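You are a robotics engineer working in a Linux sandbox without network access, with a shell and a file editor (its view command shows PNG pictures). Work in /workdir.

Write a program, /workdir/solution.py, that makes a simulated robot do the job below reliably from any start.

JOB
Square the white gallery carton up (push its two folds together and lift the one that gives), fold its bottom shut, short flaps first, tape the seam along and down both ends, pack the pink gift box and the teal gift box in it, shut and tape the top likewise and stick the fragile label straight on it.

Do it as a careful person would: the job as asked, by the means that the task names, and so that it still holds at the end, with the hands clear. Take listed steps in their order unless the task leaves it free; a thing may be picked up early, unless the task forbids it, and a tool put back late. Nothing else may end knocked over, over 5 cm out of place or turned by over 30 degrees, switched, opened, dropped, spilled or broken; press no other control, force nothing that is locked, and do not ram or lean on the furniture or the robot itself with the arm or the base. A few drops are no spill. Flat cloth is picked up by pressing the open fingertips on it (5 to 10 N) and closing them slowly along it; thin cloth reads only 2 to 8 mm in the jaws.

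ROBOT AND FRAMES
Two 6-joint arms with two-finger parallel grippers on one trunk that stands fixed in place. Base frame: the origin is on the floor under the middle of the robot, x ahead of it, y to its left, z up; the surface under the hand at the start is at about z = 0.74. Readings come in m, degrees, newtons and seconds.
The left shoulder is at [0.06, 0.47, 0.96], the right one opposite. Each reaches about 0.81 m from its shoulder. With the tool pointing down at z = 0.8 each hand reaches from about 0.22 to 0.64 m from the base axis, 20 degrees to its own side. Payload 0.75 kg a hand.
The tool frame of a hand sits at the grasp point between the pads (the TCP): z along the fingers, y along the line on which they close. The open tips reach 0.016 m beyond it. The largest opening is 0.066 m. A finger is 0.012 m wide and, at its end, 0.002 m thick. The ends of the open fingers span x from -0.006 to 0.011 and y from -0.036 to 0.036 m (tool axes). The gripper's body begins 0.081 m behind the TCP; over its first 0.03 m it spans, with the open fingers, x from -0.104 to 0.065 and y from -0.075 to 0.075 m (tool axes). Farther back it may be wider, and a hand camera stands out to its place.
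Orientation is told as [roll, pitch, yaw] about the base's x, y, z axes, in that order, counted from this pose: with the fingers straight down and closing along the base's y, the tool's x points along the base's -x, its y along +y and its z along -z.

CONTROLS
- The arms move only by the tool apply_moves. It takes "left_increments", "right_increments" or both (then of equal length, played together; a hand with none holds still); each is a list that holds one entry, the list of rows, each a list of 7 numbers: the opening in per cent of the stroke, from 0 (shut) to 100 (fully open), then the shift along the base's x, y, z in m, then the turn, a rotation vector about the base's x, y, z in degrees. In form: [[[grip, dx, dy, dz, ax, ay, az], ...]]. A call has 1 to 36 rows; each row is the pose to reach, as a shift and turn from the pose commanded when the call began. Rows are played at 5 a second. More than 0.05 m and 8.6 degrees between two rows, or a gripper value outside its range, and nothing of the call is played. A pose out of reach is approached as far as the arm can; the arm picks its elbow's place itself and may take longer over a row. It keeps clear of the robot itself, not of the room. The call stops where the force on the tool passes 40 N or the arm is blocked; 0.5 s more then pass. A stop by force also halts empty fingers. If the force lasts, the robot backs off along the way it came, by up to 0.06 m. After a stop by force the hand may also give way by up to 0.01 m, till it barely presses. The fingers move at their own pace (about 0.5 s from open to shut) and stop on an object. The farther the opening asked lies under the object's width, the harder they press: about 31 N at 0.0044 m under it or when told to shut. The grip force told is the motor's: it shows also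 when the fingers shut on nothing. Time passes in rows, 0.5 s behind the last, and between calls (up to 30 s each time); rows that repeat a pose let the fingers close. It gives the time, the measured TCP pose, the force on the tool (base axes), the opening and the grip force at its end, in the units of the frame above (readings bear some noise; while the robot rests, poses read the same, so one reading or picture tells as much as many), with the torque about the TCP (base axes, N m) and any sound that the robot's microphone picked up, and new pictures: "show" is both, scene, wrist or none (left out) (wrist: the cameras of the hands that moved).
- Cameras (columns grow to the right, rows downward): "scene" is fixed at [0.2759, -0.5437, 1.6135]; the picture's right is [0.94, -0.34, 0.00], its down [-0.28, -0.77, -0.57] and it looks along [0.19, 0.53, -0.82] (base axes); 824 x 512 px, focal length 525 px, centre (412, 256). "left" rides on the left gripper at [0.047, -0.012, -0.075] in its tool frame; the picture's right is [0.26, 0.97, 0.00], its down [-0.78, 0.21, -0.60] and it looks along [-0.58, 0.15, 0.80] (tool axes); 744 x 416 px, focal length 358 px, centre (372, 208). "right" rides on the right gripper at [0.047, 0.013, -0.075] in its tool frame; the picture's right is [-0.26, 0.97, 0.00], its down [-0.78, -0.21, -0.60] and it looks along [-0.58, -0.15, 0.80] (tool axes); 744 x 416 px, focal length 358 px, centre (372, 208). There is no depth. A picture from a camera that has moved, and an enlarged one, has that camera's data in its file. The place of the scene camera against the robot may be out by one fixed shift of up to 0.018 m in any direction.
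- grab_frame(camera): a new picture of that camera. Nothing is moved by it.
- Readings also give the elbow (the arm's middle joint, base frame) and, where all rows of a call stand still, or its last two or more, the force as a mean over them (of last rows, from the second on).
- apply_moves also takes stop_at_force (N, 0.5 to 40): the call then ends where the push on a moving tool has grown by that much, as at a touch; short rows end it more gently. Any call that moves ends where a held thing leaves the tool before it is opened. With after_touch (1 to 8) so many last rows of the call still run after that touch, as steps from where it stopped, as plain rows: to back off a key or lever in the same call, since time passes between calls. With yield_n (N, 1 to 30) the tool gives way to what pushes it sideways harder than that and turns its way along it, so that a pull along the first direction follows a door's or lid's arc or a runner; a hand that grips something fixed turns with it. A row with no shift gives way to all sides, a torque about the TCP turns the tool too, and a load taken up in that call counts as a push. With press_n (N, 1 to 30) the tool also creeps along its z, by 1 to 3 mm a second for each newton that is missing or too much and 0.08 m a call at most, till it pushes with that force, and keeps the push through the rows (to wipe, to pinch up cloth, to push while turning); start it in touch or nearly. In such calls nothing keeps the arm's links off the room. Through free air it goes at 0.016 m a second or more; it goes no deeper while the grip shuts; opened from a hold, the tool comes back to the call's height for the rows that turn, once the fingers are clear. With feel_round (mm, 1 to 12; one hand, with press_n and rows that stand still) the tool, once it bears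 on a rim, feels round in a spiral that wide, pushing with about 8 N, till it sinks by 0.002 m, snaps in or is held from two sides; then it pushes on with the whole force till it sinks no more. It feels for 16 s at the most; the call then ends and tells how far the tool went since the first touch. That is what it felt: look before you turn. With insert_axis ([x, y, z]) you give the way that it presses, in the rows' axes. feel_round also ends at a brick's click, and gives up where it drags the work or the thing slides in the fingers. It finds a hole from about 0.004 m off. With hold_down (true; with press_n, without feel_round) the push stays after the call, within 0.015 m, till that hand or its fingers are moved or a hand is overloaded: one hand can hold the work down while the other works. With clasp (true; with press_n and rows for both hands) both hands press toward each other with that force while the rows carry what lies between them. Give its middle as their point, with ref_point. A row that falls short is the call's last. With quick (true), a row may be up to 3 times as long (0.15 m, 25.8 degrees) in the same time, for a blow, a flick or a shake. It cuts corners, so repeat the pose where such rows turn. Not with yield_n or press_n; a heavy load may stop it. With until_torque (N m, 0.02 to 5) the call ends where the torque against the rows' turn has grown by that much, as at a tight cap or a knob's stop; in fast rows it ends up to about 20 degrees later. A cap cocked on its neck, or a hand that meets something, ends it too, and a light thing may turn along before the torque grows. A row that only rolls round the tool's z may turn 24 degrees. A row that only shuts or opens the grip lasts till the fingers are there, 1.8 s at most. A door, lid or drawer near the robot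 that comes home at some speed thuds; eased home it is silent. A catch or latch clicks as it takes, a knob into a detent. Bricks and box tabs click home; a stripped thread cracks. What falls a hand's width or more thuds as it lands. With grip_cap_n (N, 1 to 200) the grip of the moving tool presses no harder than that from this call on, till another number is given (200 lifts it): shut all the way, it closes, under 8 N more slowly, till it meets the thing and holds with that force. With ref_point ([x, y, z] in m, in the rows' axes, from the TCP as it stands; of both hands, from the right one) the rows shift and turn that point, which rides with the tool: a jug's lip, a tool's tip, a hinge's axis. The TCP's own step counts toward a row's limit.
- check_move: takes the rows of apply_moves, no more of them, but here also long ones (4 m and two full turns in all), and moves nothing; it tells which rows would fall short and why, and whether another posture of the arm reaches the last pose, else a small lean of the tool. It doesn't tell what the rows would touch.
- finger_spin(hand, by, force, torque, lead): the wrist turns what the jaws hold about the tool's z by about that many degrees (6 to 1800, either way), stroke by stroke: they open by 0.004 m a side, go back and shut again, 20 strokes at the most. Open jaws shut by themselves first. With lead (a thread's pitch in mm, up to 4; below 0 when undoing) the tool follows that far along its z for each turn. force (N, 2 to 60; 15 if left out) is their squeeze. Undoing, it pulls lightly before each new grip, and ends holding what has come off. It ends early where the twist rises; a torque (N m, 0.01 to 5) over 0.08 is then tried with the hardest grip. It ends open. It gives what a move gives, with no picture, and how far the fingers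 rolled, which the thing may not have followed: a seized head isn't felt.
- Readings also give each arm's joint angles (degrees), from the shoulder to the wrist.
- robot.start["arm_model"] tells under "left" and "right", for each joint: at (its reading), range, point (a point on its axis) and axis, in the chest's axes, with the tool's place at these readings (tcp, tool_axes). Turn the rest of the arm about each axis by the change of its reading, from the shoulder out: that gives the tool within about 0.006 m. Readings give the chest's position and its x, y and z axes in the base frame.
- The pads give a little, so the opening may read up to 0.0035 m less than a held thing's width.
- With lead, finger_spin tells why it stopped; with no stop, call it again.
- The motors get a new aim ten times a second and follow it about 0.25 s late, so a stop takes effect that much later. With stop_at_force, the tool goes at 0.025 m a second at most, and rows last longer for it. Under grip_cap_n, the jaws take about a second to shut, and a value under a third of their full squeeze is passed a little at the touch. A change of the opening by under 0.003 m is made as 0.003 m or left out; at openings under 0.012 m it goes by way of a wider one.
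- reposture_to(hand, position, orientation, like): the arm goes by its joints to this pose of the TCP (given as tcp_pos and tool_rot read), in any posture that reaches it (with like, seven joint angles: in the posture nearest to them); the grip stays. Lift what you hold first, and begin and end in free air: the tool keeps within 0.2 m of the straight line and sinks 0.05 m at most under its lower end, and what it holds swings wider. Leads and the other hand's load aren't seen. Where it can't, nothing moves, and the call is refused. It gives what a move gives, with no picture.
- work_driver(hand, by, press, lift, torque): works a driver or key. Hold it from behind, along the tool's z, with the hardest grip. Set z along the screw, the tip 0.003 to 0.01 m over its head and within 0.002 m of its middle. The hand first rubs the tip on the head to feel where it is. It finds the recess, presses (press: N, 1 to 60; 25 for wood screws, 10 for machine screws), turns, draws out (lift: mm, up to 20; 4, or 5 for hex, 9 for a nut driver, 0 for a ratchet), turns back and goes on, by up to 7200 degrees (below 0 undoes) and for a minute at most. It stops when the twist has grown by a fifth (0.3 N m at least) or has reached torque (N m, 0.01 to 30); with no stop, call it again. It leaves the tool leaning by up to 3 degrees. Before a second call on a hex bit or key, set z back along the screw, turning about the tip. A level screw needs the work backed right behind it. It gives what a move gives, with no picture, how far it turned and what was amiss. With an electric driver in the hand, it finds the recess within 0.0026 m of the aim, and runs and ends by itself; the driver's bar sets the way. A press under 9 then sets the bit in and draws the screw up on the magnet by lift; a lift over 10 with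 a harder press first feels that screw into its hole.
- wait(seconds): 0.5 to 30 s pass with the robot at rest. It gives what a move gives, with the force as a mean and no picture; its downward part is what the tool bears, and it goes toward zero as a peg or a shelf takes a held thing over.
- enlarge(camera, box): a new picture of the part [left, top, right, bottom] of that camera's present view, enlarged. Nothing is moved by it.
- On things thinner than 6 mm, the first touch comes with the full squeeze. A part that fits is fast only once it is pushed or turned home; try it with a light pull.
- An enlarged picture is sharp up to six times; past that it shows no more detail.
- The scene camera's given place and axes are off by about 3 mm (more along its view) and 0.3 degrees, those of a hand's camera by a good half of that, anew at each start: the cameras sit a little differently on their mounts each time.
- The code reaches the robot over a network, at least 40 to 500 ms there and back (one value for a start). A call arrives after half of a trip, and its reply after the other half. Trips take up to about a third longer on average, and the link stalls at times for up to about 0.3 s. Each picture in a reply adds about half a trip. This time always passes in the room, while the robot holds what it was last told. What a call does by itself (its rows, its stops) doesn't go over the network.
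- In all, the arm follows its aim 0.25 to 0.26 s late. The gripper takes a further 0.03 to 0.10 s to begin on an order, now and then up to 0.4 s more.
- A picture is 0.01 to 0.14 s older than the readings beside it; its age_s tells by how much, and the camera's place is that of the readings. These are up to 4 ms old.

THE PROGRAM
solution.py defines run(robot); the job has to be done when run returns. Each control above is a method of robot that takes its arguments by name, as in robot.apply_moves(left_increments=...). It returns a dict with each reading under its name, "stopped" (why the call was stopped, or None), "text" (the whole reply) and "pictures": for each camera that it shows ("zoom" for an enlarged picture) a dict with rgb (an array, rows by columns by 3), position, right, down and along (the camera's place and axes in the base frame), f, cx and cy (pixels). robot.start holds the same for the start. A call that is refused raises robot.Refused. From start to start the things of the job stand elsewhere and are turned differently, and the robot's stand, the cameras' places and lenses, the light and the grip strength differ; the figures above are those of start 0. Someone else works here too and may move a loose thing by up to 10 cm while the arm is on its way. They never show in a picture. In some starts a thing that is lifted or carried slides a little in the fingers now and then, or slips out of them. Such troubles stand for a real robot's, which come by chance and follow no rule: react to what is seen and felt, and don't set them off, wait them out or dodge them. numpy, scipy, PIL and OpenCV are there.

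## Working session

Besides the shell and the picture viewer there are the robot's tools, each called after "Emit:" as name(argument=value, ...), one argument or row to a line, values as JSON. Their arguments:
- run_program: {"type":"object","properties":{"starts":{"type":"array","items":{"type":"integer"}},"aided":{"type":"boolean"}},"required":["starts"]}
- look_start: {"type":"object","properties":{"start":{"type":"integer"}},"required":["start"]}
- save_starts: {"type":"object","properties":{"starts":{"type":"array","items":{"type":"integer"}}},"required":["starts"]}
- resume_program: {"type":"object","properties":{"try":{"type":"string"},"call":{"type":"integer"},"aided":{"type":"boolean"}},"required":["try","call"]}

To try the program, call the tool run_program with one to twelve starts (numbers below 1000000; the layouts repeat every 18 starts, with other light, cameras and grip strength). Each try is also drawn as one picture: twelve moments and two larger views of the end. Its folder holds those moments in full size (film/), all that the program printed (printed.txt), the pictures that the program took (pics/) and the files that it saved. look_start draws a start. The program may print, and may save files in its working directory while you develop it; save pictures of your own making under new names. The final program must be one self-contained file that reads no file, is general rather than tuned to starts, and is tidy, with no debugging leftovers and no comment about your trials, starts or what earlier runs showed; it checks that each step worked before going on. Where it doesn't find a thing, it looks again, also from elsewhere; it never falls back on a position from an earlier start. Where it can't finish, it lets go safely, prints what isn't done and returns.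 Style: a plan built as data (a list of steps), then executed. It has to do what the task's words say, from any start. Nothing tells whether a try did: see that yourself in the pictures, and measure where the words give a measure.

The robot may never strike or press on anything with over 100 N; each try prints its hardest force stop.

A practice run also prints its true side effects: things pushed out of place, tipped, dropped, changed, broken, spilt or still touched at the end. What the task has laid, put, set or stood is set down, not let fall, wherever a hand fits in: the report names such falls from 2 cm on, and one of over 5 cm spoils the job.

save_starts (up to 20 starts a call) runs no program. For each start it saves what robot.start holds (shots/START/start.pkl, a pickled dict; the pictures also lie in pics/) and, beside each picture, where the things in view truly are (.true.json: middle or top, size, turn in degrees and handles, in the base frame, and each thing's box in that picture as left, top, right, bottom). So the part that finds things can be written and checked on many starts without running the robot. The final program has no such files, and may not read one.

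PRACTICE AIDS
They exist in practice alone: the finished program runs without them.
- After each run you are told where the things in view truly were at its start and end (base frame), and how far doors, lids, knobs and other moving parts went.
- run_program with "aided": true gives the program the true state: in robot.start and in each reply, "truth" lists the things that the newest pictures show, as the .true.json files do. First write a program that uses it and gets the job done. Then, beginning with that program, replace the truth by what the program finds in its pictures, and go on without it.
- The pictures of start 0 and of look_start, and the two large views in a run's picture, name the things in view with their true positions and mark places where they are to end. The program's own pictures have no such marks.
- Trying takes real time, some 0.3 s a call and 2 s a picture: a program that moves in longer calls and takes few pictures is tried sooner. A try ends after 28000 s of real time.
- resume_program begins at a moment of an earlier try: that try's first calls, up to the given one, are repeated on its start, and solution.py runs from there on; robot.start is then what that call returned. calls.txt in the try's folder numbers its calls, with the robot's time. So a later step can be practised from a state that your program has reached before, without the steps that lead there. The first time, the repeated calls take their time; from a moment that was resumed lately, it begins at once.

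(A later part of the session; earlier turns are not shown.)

```bash
cd /workdir; ls; ls dev; wc src/*.py; cat dev/sum; echo ------; cat dev/log; echo ------; cat dev/lib.py; echo ------; cat dev/tr.py; echo -----; cat dev/mk; echo ----; cat dev/plan.py
```

```text
__pycache__
dev
pics
runs
shots
solution.py
src
src_098
start0
cal1.py
cal2.py
cal3.py
dev3.py
devrig.py
dry.py
ed.py
evalc.py
grid.py
kin.py
last
layouts.pkl
lib.py
log
mk
mklay.py
mont.py
old
ov.py
ovl.py
plan.py
resume.txt
rig.py
see
sum
t.py
tr.py
x1.py
x2.py
x3.py
x4.py
   146    447   3575 src/a_geom.py
   110    732   5137 src/b_arm.py
    83    460   4135 src/c_view.py
   192   1134  10110 src/d_rig.py
   171   1048   8434 src/e_space.py
    79    460   4087 src/f_mover.py
   184   1185   9047 src/g_things.py
   168   1038   8901 src/h_sight.py
   222   1294  11924 src/i_eyes.py
   100    550   4640 src/j_hands.py
   123    776   7131 src/k_square.py
   112    591   5409 src/l_turn.py
   134    802   6997 src/m_fold.py
   204   1267  11117 src/n_tape.py
   169    871   8017 src/o_pack.py
    96    364   3970 src/p_job.py
  2293  13019 112631 total
#!/usr/bin/env python3
"sum first [last]: one short account per run"
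import sys,glob,re,subprocess,itertools
a=int(sys.argv[1]); b=int(sys.argv[2]) if len(sys.argv)>2 else 999
for d in sorted(glob.glob('/workdir/runs/*')):
    k=d.split('/')[-1][:3]
    if not a<=int(k)<=b: continue
    L=subprocess.run(['/workdir/dev/log',k,'5000','190'],capture_output=True,text=True).stdout.split('\n')
    steps=[re.match(r'== (\d+) .*@(\d+)',l).groups() for l in L if re.match(r'== \d',l)]
    print(L[0],' '.join(f"{s}@{','.join(x[1] for x in g)}" for s,g in itertools.groupby(steps,lambda x:x[0])))
    for l in L[1:]:
        m=re.search(r'[| ]d\[([^\]]*)\]',l); far=m and max(abs(int(x)) for x in m.group(1).split())>5
        if l.startswith('  see') or l.startswith('  fold') or l.startswith('  search'):
            if far: print(l)
        elif l and not re.match(r'==|   \d+ [lr] |  gun |resumed|gauge|share|tape (scene|right)|tape left #{18}',l) and not re.search(r"heard: (rip|snap|, )+'",l): print(l)
------
#!/usr/bin/env python3
"log [run] [tail lines] [width]; '@n' is turned into the number to resume at"
import sys,glob,re,os
r=sys.argv[1] if len(sys.argv)>1 and sys.argv[1]!='-' else sorted(os.listdir('/workdir/runs'))[-1].split('_')[0]
n=int(sys.argv[2]) if len(sys.argv)>2 else 200; w=int(sys.argv[3]) if len(sys.argv)>3 else 220
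for d in sorted(glob.glob(f'/workdir/runs/{r}*')):
    print('####',d.split('/')[-1])
    calls=[(int(l.split()[0]),float(l.split()[1])) for l in open(d+'/calls.txt') if l.split()[0].isdigit()] if os.path.exists(d+'/calls.txt') else []
    f=d+'/log.txt' if os.path.exists(d+'/log.txt') else d+'/printed.txt'
    for l in open(f).read().split('\n')[-n-1:-1]:
        m=re.search(r'@(\d+) t([\d.]+)',l)
        if m and calls: l=l.replace(m.group(0),f'@{min(calls,key=lambda c:abs(c[1]-float(m.group(2))))[0]} t{m.group(2)}')
        print(l[:w if 'TROUBLE' not in l else 900])
------
"loads the sources for offline use"
import glob,pickle,builtins,json,sys,os,time
for _f in sorted(glob.glob('/workdir/src/[a-y]_*.py')): exec(compile(open(_f).read(),_f,'exec'))
_print=print
if os.path.exists('/workdir/dev/dev3.py'): exec(open('/workdir/dev/dev3.py').read()); print=_print
np.set_printoptions(suppress=True,linewidth=200)
def rundir(run): return glob.glob(f'/workdir/runs/{run}*')[0]
def state(run,n): return pickle.load(open(rundir(run)+f'/st/{n}.pkl','rb'))
from PIL import Image
def loadpic(path):
    p=json.load(open(path[:-4]+'.json')); p['rgb']=np.array(Image.open(path).convert('RGB')); return p
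def shot_truth(s):
    T={}
    for x in sorted(glob.glob(f'/workdir/shots/{s}/pics/*.true.json')):
        d=json.load(open(x))
        for t in (d if isinstance(d,list) else d.get('things',d)): T[t['name'].replace('white gallery ','')]=t
    return T
def plan_view(v,F,xr,yr,res=0.0005,grid=0.02):
    xs=np.arange(xr[0],xr[1],res); ys=np.arange(yr[1],yr[0],-res); P=F(np.stack([*np.meshgrid(xs,ys),np.zeros((len(ys),len(xs)))],-1))
    im=cv2.remap(v.rgb,v.project(P).astype(np.float32),None,cv2.INTER_LINEAR)
    if grid:
        for x in np.arange(np.ceil(xr[0]/grid),xr[1]/grid)*grid:
            u=int(round((x-xr[0])/res)); im[::3,min(u,len(xs)-1)]=(0,255,255); cv2.putText(im,f'{x*1000:.0f}',(u+1,10),0,0.35,(0,0,255))
        for y in np.arange(np.ceil(yr[0]/grid),yr[1]/grid)*grid:
            u=int(round((yr[1]-y)/res)); im[min(u,len(ys)-1),::3]=(0,255,255); cv2.putText(im,f'{y*1000:.0f}',(1,u-2),0,0.35,(0,0,255))
    return im
def overlay(v,thing,k=1.0,box=None):
    o=Outline(v,thing); im=cv2.resize(v.rgb,None,fx=k,fy=k,interpolation=cv2.INTER_AREA if k<1 else cv2.INTER_CUBIC)
    for u,s in zip((o.pixels+0.5)*k-0.5,o.side): cv2.circle(im,tuple(int(round(x*8)) for x in u),8,(255,0,0) if s else (0,0,255),-1,cv2.LINE_AA,3)
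    if box and len(o.pixels): a=np.maximum(o.pixels.min(0)*k-15,0).astype(int); b=(o.pixels.max(0)*k+15).astype(int); im=im[a[1]:b[1],a[0]:b[0]]
    return im
def show(ims,cols=1,name='m'):
    h=max(i.shape[0] for i in ims); w=max(i.shape[1] for i in ims); rows=-(-len(ims)//cols); M=np.zeros((rows*h,cols*w,3),np.uint8)
    for k,i in enumerate(ims): M[k//cols*h:k//cols*h+i.shape[0],k%cols*w:k%cols*w+i.shape[1]]=i if i.ndim==3 else i[...,None]
    Image.fromarray(M).save(f'/workdir/pics/{name}.png')
def saved(run,cam=None,name=None):
    "the saved pictures of a run"
    for f in sorted(glob.glob(rundir(run)+'/v/*.pkl')):
        d=pickle.load(open(f,'rb')); d['n']=int(f[-8:-4])
        if cam in (None,d['camera']) and name in (None,d['name']): yield d
------
"tr.py run [scale] [from] [to]: the traced pictures"
exec(open('/workdir/dev/lib.py').read())
k=float(sys.argv[2]) if len(sys.argv)>2 else 0.5; a,b=(int(x) for x in sys.argv[3:5]) if len(sys.argv)>4 else (0,9999)
ims=[]
for d in saved(sys.argv[1],None,'trace'):
    if a<=d['n']<=b: im=cv2.resize(d['view'].rgb,None,fx=k,fy=k,interpolation=cv2.INTER_AREA); cv2.putText(im,str(d['n']),(4,16),0,0.55,(255,255,0),2); ims.append(im)
show(ims,max(1,int(1700/(824*k))))
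-----
#!/bin/bash
# mk file [settings...] : builds solution.py with the dev layer; e.g. mk dev/plan.py "RESUME=('078',120)" UNTIL=5
cd /workdir; cat src/[a-y]_*.py dev/dev3.py $1 > solution.py; shift
for a in "$@"; do echo "$a" >> solution.py; done
python3 -m py_compile solution.py && echo built
----
def experiment(g):
    g.troubles=0
    for i,step in enumerate(PLAN):
        if i<getattr(g,'step',0): continue
        if i>=globals().get('UNTIL',99): break
        g.step=i
        def check(g,*a,step=step):
            g.save(); print(f"== {i} {step.what} @{g.n} t{g.reading['time']:.1f}"); return getattr(g,step.check.__name__)(*a)
        if not g.achieve(step._replace(check=check,act=getattr(Dev,step.act.__name__))): print('FAILED'); return
        g.step=i+1
    print('finished',g.reading['time'])
```

```bash
cd /workdir; cat src/a_geom.py src/b_arm.py src/c_view.py src/d_rig.py
```

```text
import contextlib
import copy
import re
from collections import namedtuple
from functools import cached_property

import cv2
import numpy as np
from scipy.ndimage import map_coordinates
from scipy.optimize import least_squares
from scipy.spatial.transform import Rotation

# ---------------------------------------------------------------- geometry

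X, Y, Z = np.eye(3)
DOWN = np.diag([-1.0, 1.0, -1.0])    # tool axes with the fingers straight down


class Trouble(Exception):
    """A step could not be done or did not work."""


class Slipped(Trouble):
    """A held thing has left the hand."""


class NoPosture(Trouble):
    """A hand cannot follow any of the paths offered."""


def vec(*values):
    return np.array(values, float)


def unit(v):
    v = np.asarray(v, float)
    return v / np.linalg.norm(v, axis=-1, keepdims=True)


def about(axis, degrees):
    """Rotation matrices about a coordinate axis, for one angle or many."""
    a = np.radians(degrees)
    m = np.zeros(np.shape(a) + (3, 3))
    i, j = (axis + 1) % 3, (axis + 2) % 3
    m[..., axis, axis] = 1
    m[..., i, i] = m[..., j, j] = np.cos(a)
    m[..., j, i] = np.sin(a)
    m[..., i, j] = -np.sin(a)
    return m


def rx(degrees):
    return about(0, degrees)


def ry(degrees):
    return about(1, degrees)


def rz(degrees):
    return about(2, degrees)


def spin(rotvec):
    return Rotation.from_rotvec(rotvec, degrees=True).as_matrix()


def rotvec(matrix):
    return Rotation.from_matrix(matrix).as_rotvec(degrees=True)


def angle_between(a, b):
    return np.linalg.norm(rotvec(b @ a.T))


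def blend(a, b, t):
    return spin(t * rotvec(b @ a.T)) @ a


def wrap(degrees, period=360):
    return (degrees + period / 2) % period - period / 2


def cosd(degrees):
    return np.cos(np.radians(degrees))


def sind(degrees):
    return np.sin(np.radians(degrees))


def heading(v):
    return np.degrees(np.arctan2(v[1], v[0]))


def aimed(yaw, pitch=0.0, roll=0.0):
    """Tool axes with the fingers raised by pitch from straight down toward yaw."""
    return rz(yaw) @ ry(-pitch) @ DOWN @ rz(roll)


def tool_axes(along, closing):
    """Tool axes from the way the fingers point and the line on which they close."""
    z = unit(along)
    y = unit(closing - z * np.dot(closing, z))
    return np.column_stack([np.cross(y, z), y, z])


class Frame:
    """A place and axes; calling it maps its own coordinates to the parent's."""

    def __init__(self, p, R=np.eye(3)):
        self.p, self.R = np.array(p, float), np.array(R, float)

    def __call__(self, *point):
        return self.p + np.asarray(point[0] if len(point) == 1 else point, float) @ self.R.T

    def __matmul__(self, other):
        return Frame(self(other.p), self.R @ other.R)

    def __add__(self, shift):
        return Frame(self.p + shift, self.R)

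    def __sub__(self, shift):
        return Frame(self.p - shift, self.R)

    def local(self, points):
        return (np.asarray(points, float) - self.p) @ self.R

    def inverse(self):
        return Frame(-self.p @ self.R, self.R.T)

    def turned(self, R, pivot):
        return Frame(pivot + R @ (self.p - pivot), R @ self.R)

    def near(self, other, distance, degrees):
        return np.linalg.norm(self.p - other.p) < distance and angle_between(self.R, other.R) < degrees

    def toward(self, other, t):
        return Frame(self.p + (other.p - self.p) * t, blend(self.R, other.R, t))


def placed(point, R, tool_point):
    """The tool frame with axes R that has its own tool_point at point."""
    return Frame(point - R @ tool_point, R)


# -------------------------------------------------------------------- arms

HANDS = ('left', 'right')
STROKE = 0.066
JOINT_LOW = vec(-173, -102, 4, -173, -103, -173)
JOINT_HIGH = vec(173, 68, 176, 173, 124, 173)
JOINT_FRICTION = vec(0.22, 1.0, 0.5, 0.28, 0.3, 0.28)    # degrees of lag either way
JOINT_PLAY = vec(0.08, 0.08, 0.1, 0.3, 0.2, 0.4)         # misses too small to mend
JOINT_STIFFNESS = vec(2.35, 3.5, 4.5, 1.05, 1.5, 0.3)    # N m a degree
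UPPER_ARM, FOREARM, HAND_LENGTH = vec(0.06, 0, 0.3), 0.3, 0.2
FLANGE = np.array([[0, 0, 1], [0, 1, 0], [-1, 0, 0.0]])
TIP = vec(0.005, 0, 0.017)    # the middle of the shut fingers' end, in tool axes


def other(hand):
    return HANDS[hand == 'left']


def fingertip(side, opening=STROKE):
    """The end of the finger on the tool's +y (side 1) or -y (side -1) side."""
    return TIP + Y * side * opening / 2


def joint_sag(q):
    return vec(0, 0.5 + 1.35 * sind(q[1] + 11.3), 0.35, 0, 0, 0)


class Arm:
    """Kinematics of one arm, as read (nominal) and as it truly stands."""

    def __init__(self, name):
        self.name = name
        self.side = 1 if name == 'left' else -1
        self.shoulder = vec(0.06, 0.47 * self.side, 0.96)
        self.errors = np.zeros(15)    # joint offsets, shoulder shift (mm), camera shift (mm) and turn

    def chain(self, q):
        """Elbow, wrist, TCP and tool axes for one row of joint angles or many."""
        q, s = np.asarray(q, float), -self.side
        R = rz(s * q[..., 0]) @ ry(q[..., 1])
        elbow = self.shoulder + R @ UPPER_ARM
        R = R @ ry(q[..., 2] - 90)
        wrist = elbow + FOREARM * R[..., 0]
        R = R @ rx(s * q[..., 3]) @ ry(q[..., 4]) @ rx(s * q[..., 5]) @ FLANGE
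        return elbow, wrist, wrist + HAND_LENGTH * R[..., 2], R

    def nominal(self, q):
        return Frame(*self.chain(q)[2:])

    def pose(self, q, errors=None):
        e = self.errors if errors is None else errors
        return self.nominal(q + e[:6]) + e[6:9] / 1000

    def give(self, q, point):
        """How far each joint yields, in degrees, to a newton along each axis at this point of the tool."""
        levers = [self.pose(q + 0.01 * joint)(point) - self.pose(q)(point) for joint in np.eye(6)]
        return np.array(levers) / np.radians(0.01) / JOINT_STIFFNESS[:, None]

    def solve_nominal(self, p, R):
        """Joint angles for one tool pose or many; NaN where it is too far."""
        s = -self.side
        w = p - HAND_LENGTH * R[..., 2] - self.shoulder
        a, b, d = np.linalg.norm(UPPER_ARM), FOREARM, np.linalg.norm(w, axis=-1)
        bend = np.degrees(np.arctan2(UPPER_ARM[0], UPPER_ARM[2]))
        with np.errstate(invalid='ignore'):
            at_shoulder = np.degrees(np.arccos((a * a + d * d - b * b) / (2 * a * d)))
            at_elbow = np.degrees(np.arccos((a * a + b * b - d * d) / (2 * a * b)))
        waist = np.degrees(np.arctan2(w[..., 1], w[..., 0]))
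        lean = np.degrees(np.arctan2(np.hypot(w[..., 0], w[..., 1]), w[..., 2])) - at_shoulder - bend
        elbow = 180 - at_elbow + bend
        M = np.swapaxes(rz(waist) @ ry(lean + elbow - 90), -1, -2) @ R @ FLANGE.T
        return np.stack([s * waist, lean, elbow,
                         s * np.degrees(np.arctan2(M[..., 1, 0], -M[..., 2, 0])),
                         np.degrees(np.arccos(np.clip(M[..., 0, 0], -1, 1))),
                         s * np.degrees(np.arctan2(M[..., 0, 1], M[..., 0, 2]))], -1)

    def solve(self, frames):
        """Joint readings along a path of true tool frames, for both postures of the wrist.
        Where the wrist passes through its straight posture, its joints go on evenly."""
        p, R = np.array([f.p for f in frames]), np.array([f.R for f in frames])
        q = self.solve_nominal(p - self.errors[6:9] / 1000, R)
        rows = np.arange(len(q))
        bent = rows[~(q[:, 4] < 7) | (rows == 0) | (rows == rows[-1])]
        crossed = (np.abs(wrap(np.diff(q[bent, 3], prepend=q[0, 3]))) > 100) & (q[bent, 4] < 25)
        one = np.where(np.cumsum(crossed)[:, None] % 2, flipped(q[bent]), q[bent])
        both = np.array([one, flipped(one)]) - self.errors[:6]
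        both = both[:, :1] + np.cumsum(wrap(np.diff(both, axis=1, prepend=both[:, :1])), axis=1)
        return np.array([[np.interp(rows, bent, joint) for joint in path.T] for path in both]).transpose(0, 2, 1)

    def follow(self, frames, start):
        """Joint readings along a path that begins at start; raises Trouble if the arm cannot follow it."""
        q = min(self.solve(frames), key=lambda q: np.abs(wrap(q[0] - start)).sum())
        q = q - 360 * np.round((q[0] - start) / 360)
        bad = ~(leeway(q) >= -1)
        if bad.any():
            i = int(np.argmax(bad))
            raise Trouble(f'the {self.name} hand cannot reach {frames[i].p.round(3)} (joints {q[i].round()})')
        return q


def flipped(q):
    """The other posture of the wrist for the same tool pose."""
    return wrap(q * vec(1, 1, 1, 1, -1, 1) + vec(0, 0, 0, 180, 0, 180))


def leeway(q):
    """Degrees left to the nearest joint limit."""
    return np.minimum(q - JOINT_LOW, JOINT_HIGH - q).min(-1)


# ----------------------------------------------------------------- cameras

CAMERA_PLACE = {'left': vec(0.047, -0.012, -0.075), 'right': vec(0.047, 0.013, -0.075)}


def ramp(x, zero, one):
    return np.clip((x - zero) / (one - zero), 0, 1)


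# How well a tint (light, warm, green) agrees with each colour, from 0 to 1.
COLOURS = {
    'white': lambda light, warm, green: ramp(abs(warm), 0.28, 0.1) * ramp(abs(green), 0.14, 0.08) * ramp(light, -1.3, -0.9),
    'grey': lambda light, warm, green: ramp(warm, 0.25, 0.1) * ramp(abs(green), 0.14, 0.08),
    'pink': lambda light, warm, green: ramp(green, -0.05, -0.11) * ramp(warm, 0.85, 0.65) * ramp(light, -1.7, -1.3),
    'teal': lambda light, warm, green: ramp(green - warm, 0.13, 0.24) * ramp(light, -1.7, -1.3),
    'red': lambda light, warm, green: ramp(green, -0.1, -0.25) * ramp(warm, 0.1, 0.35),
    'tape': lambda light, warm, green: ramp(warm, 0.15, 0.35),
    'glowing': lambda light, warm, green: np.maximum(ramp(warm, 0.6, 0.9), ramp(green, -0.06, -0.16)),
}


class View:
    """A picture, with the camera's place as told and as it truly is."""

    def __init__(self, picture, arm=None, q=None):
        self.rgb = np.asarray(picture['rgb'])[..., :3]
        self.f, self.centre = picture['f'], vec(picture['cx'], picture['cy']) - 0.5
        axes = np.column_stack([picture['right'], picture['down'], picture['along']])
        self.told = Frame(picture['position'], Rotation.from_matrix(axes).as_matrix())
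        self.arm, self.q, self.frame = arm, q, self.told
        self.blockers = self.arms = None    # all boxes that stand in the way, and those of the robot
        self.cast = np.zeros(3)

    def camera(self, errors):
        """The camera's true frame, given the errors of its arm or, for the scene camera, its own."""
        if self.arm is None:
            return Frame(self.told.p + errors[:3] / 1000, spin(errors[3:]) @ self.told.R)
        mount = self.arm.nominal(self.q).inverse() @ self.told
        return self.arm.pose(self.q, errors) @ Frame(mount.p + errors[9:12] / 1000, spin(errors[12:]) @ mount.R)

    def project(self, points, frame=None):
        d = (frame or self.frame).local(points)
        return self.centre + self.f * d[..., :2] / np.maximum(d[..., 2:], 1e-3)

    def rays(self, pixels):
        u = (np.asarray(pixels, float) - self.centre) / self.f
        return np.concatenate([u, np.ones_like(u[..., :1])], -1) @ self.frame.R.T

    def within(self, pixels):
        return ((pixels > 1) & (pixels < np.array(self.rgb.shape[1::-1]) - 2)).all(-1)

    def shows(self, points):
        return self.within(self.project(points)) & ~self.blockers.hide(self.frame.p, points)

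    @cached_property
    def unhidden(self):
        rows, columns = np.mgrid[4:self.rgb.shape[0] + 4:8, 4:self.rgb.shape[1] + 4:8]
        rays = self.rays(np.stack([columns, rows], -1).reshape(-1, 2))
        return ~self.arms.hide(self.frame.p, self.frame.p + rays, 9).reshape(rows.shape)

    def open_at(self, pixels):
        """Whether these pixels lie in the picture and clear of the robot."""
        cells = np.clip(pixels // 8, 0, np.array(self.unhidden.shape[::-1]) - 1).astype(int)
        return self.within(pixels) & self.unhidden[cells[..., 1], cells[..., 0]]

    @cached_property
    def tints(self):
        """Per pixel: the logarithms of brightness, of red over blue and of green over both."""
        red, green, blue = cv2.split(np.log(cv2.GaussianBlur(self.rgb.astype(np.float32), (0, 0), 0.7) + 4))
        light = (red + green + blue) / 3
        return cv2.merge([light - np.percentile(light[::4, ::4], 92), red - blue, green - (red + blue) / 2])

    def tint(self, pixels):
        """The tints at a grid of pixels, without the camera's colour cast."""
        if not pixels.size:
            return np.zeros(pixels.shape[:-1] + (3,))
        return cv2.remap(self.tints, pixels.astype(np.float32), None, cv2.INTER_LINEAR,
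                         borderMode=cv2.BORDER_REPLICATE) - self.cast.astype(np.float32)

    def likeness(self, colour, pixels):
        return COLOURS[colour](*np.moveaxis(self.tint(pixels), -1, 0))


# ------------------------------------------------------------------ motion

class Drive:
    """How far each joint's order has to lead it against sag and friction; learnt on the way."""

    def __init__(self):
        self.up, self.down = JOINT_FRICTION.copy(), -JOINT_FRICTION
        self.way = np.zeros(6)         # the way each joint last went, from -1 to 1
        self.learnt_at = np.full(6, 999.0)

    def order(self, q, way):
        return q - joint_sag(q) + (1 + way) / 2 * self.up + (1 - way) / 2 * self.down

    def learn(self, q, miss):
        miss = 0.6 * np.clip(miss, -1.5, 1.5) * (np.abs(self.way) > 0.8)
        elsewhere = np.abs(q - self.learnt_at).max() > 8
        self.up += miss * ((self.way > 0) | elsewhere)
        self.down += miss * ((self.way < 0) | elsewhere)
        middle, half = (self.up + self.down) / 2, (self.up - self.down) / 2
        half = np.clip(half, 0.4 * JOINT_FRICTION, 1.8 * JOINT_FRICTION)
        self.up, self.down, self.learnt_at = middle + half, middle - half, q


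class Rig:
    """Moves the hands to true poses."""

    def __init__(self, robot):
        self.robot, self.reading = robot, dict(robot.start)
        self.arms = {h: Arm(h) for h in HANDS}
        self.drives = {h: Drive() for h in HANDS}
        self.goal = {h: self.q(h) for h in HANDS}         # joint readings aimed at
        self.command = {h: None for h in HANDS}           # what the robot was last told
        self.opening = {h: STROKE for h in HANDS}
        self.loads = {h: None for h in HANDS}             # boxes that ride on a tool, in its axes
        self.scene_errors = np.zeros(6)

    def call(self, name, **arguments):
        try:
            reply = getattr(self.robot, name)(**arguments)
        except self.robot.Refused as refusal:
            raise Trouble(f'{name} was refused: {refusal}')
        self.reading.update(reply)
        return reply

    def read_pose(self, h):
        R = Rotation.from_euler('xyz', self.reading[h + '_tool_rot'], degrees=True).as_matrix()
        return Frame(self.reading[h + '_tcp_pos'], R @ DOWN)

    def q(self, h):
        """The joint readings, refined by the tool pose, which is told more finely."""
        coarse = np.delete(np.array(self.reading[h + '_joint angles'], float), 2)
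        pose = self.read_pose(h)
        fine = self.arms[h].solve_nominal(pose.p, pose.R)
        return next((q for q in (fine, flipped(fine)) if np.abs(q - coarse).max() < 0.5), coarse)

    def pose(self, h):
        return self.arms[h].pose(self.q(h))

    def aim(self, h):
        return self.arms[h].pose(self.goal[h])

    def force(self, h):
        return np.array(self.reading[h + '_ft_force'], float)

    def pressing(self, h, frame, force, point=TIP):
        """The pose to aim at so that the hand, stopped at frame, pushes with this force."""
        arm = self.arms[h]
        q = min(arm.solve([frame])[:, 0], key=lambda q: np.abs(wrap(q - self.goal[h])).sum())
        if not np.isfinite(q).all():
            raise Trouble(f'the {h} hand cannot reach {frame.p.round(3)}')
        return arm.pose(q + arm.give(q, point) @ force)

    def effort(self, h, point=TIP):
        """The force with which this point of the hand pushes, from how far the joints lag."""
        q = self.q(h)
        weight = 1 / (JOINT_FRICTION + 0.2)
        return np.linalg.lstsq(self.arms[h].give(q, point) * weight[:, None], (self.goal[h] - q) * weight)[0]

    def width(self, h):
        return self.reading[h + '_gripper_width']

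    def view(self, camera, picture=None):
        picture = picture or self.call('grab_frame', camera=camera)['pictures'][camera]
        view = View(picture) if camera == 'scene' else View(picture, self.arms[camera], self.q(camera))
        view.frame = view.camera(self.scene_errors if camera == 'scene' else self.arms[camera].errors)
        return view

    def repose(self, h, q):
        """Goes to joint angles by an absolute order, after which the command is known exactly."""
        pose = self.arms[h].nominal(q)
        rpy = Rotation.from_matrix(pose.R @ DOWN).as_euler('xyz', degrees=True)
        self.call('reposture_to', hand=h, position=pose.p.tolist(), orientation=rpy.tolist(),
                  like=np.insert(q, 2, 0).tolist())
        self.command[h], self.goal[h], self.drives[h].way = pose, self.q(h), np.zeros(6)

    def orders(self, tracks):
        """Rows of {hand: (ordered pose, opening, joint angles, way)}, each short enough to be played."""
        last = {h: (self.command[h], self.opening[h], self.goal[h], self.drives[h].way) for h in tracks}
        rows = []
        for i in range(len(next(iter(tracks.values()))[0])):
            row = {}
            for h, (joints, openings) in tracks.items():
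                step, way = joints[i] - last[h][2], last[h][3]
                way = way + (np.sign(step) - way) * (1 - np.exp(-(step / 0.03) ** 2))
                row[h] = self.arms[h].nominal(self.drives[h].order(joints[i], way)), openings[i], joints[i], way
            n = 1 + int(max(max(np.linalg.norm(row[h][0].p - last[h][0].p) / 0.049,
                                angle_between(row[h][0].R, last[h][0].R) / 8.4) for h in row))
            rows += [{h: (last[h][0].toward(row[h][0], k / n), *row[h][1:]) for h in row} for k in range(1, n + 1)]
            last = row
        return rows

    def play(self, tracks, hold=0, **options):
        """Plays {hand: (rows of joint angles, openings)}, then stands for hold rows."""
        rows = self.orders(tracks)
        rows += rows[-1:] * hold
        while rows:
            part = rows[:-(-len(rows) // -(-len(rows) // 36))]
            increments = {h + '_increments': [[[float(np.clip(100 * row[h][1] / STROKE, 0, 100)),
                                                *(row[h][0].p - self.command[h].p).tolist(),
                                                *rotvec(row[h][0].R @ self.command[h].R.T).tolist()] for row in part]]
                          for h in tracks}
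            stopped = self.call('apply_moves', **increments, **options)['stopped']
            if not stopped:
                for h in tracks:
                    self.command[h], self.opening[h], self.goal[h], self.drives[h].way = part[-1][h]
                rows = rows[len(part):]
                continue
            found = re.search(r'row (\d+)', stopped)
            played = int(np.clip(int(found.group(1)), 1, len(part))) if found else 1
            for h in tracks:
                self.opening[h], self.goal[h], self.drives[h].way = part[played - 1][h][1], self.q(h), np.zeros(6)
                self.command[h] = self.arms[h].nominal(self.goal[h] - joint_sag(self.goal[h]))
            if 'left the tool' not in stopped:
                raise Trouble(f'the move was stopped: {stopped}')
            for h in tracks:
                if self.loads[h] is not None and self.call('wait', seconds=1.5)[h + '_gripper_width'] < 0.015:
                    raise Slipped(stopped)
            rows = rows[played:]    # nothing is lost: a flap has slipped free, or the load has only shifted
            if rows:
                rows = self.orders({h: ([row[h][2] for row in rows], [row[h][1] for row in rows]) for h in tracks})

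    def move(self, step=0.03, turn=5.5, hold=0, options=None, **paths):
        """Moves one hand or both along straight pieces. A waypoint is a Frame,
        an opening, or both as a pair; the hands reach their n-th waypoints together."""
        paths = {h: w if isinstance(w, list) else [w] for h, w in paths.items()}
        now = {h: (self.aim(h), self.opening[h]) for h in paths}
        frames, openings = {h: [now[h][0]] for h in paths}, {h: [] for h in paths}
        for i in range(max(map(len, paths.values()))):
            then = {}
            for h, path in paths.items():
                w = path[min(i, len(path) - 1)]
                then[h] = w if isinstance(w, tuple) else (w, now[h][1]) if isinstance(w, Frame) else (now[h][0], w)
            n = max(1, *(int(np.ceil(max(np.linalg.norm(then[h][0].p - now[h][0].p) / step,
                                         angle_between(now[h][0].R, then[h][0].R) / turn) - 1e-6)) for h in paths))
            for h in paths:
                for t in np.arange(1, n + 1) / n:
                    frames[h].append(now[h][0].toward(then[h][0], t))
                    openings[h].append(now[h][1] + (then[h][1] - now[h][1]) * t)
            now = then
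        tracks = {h: (self.arms[h].follow(frames[h], self.goal[h])[1:], openings[h]) for h in paths}
        self.play(tracks, hold, **(options or {}))

    def sweep(self, h, corners, opening=None):
        """Follows straight pieces in joint space."""
        arm, rows, q = self.arms[h], [], self.goal[h]
        for corner in corners:
            line = q + (corner - q) * np.linspace(0, 1, 41)[:, None]
            _, _, p, R = arm.chain(line)
            cost = np.max([np.linalg.norm(np.diff(p, axis=0), axis=1) / 0.034,
                           np.linalg.norm(rotvec(R[1:] @ R[:-1].transpose(0, 2, 1)), axis=1) / 6.0,
                           np.abs(np.diff(line, axis=0)).max(1) / 8.0], axis=0) + 1e-9
            total = np.r_[0, np.cumsum(cost)]
            n = int(np.ceil(total[-1]))
            rows += [q + (corner - q) * np.interp(total[-1] * (k + 1) / n, total, np.linspace(0, 1, 41))
                     for k in range(n)]
            q = corner
        self.play({h: (rows, [self.opening[h] if opening is None else opening] * len(rows))})

    def settle(self, *hands, within=0.001, tries=3):
        """Removes what is left of the tracking error, in free air."""
        for _ in range(tries):
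            tracks = {}
            for h in hands:
                q, goal = self.q(h), self.goal[h]
                if np.abs(self.aim(h)(TIP) - self.pose(h)(TIP)).max() > within:
                    self.drives[h].learn(q, goal - q)
                    tracks[h] = [goal], [self.opening[h]]
                    self.goal[h] = np.where(np.abs(goal - q) > JOINT_PLAY, q, goal)
            if not tracks:
                return
            self.play(tracks)
```

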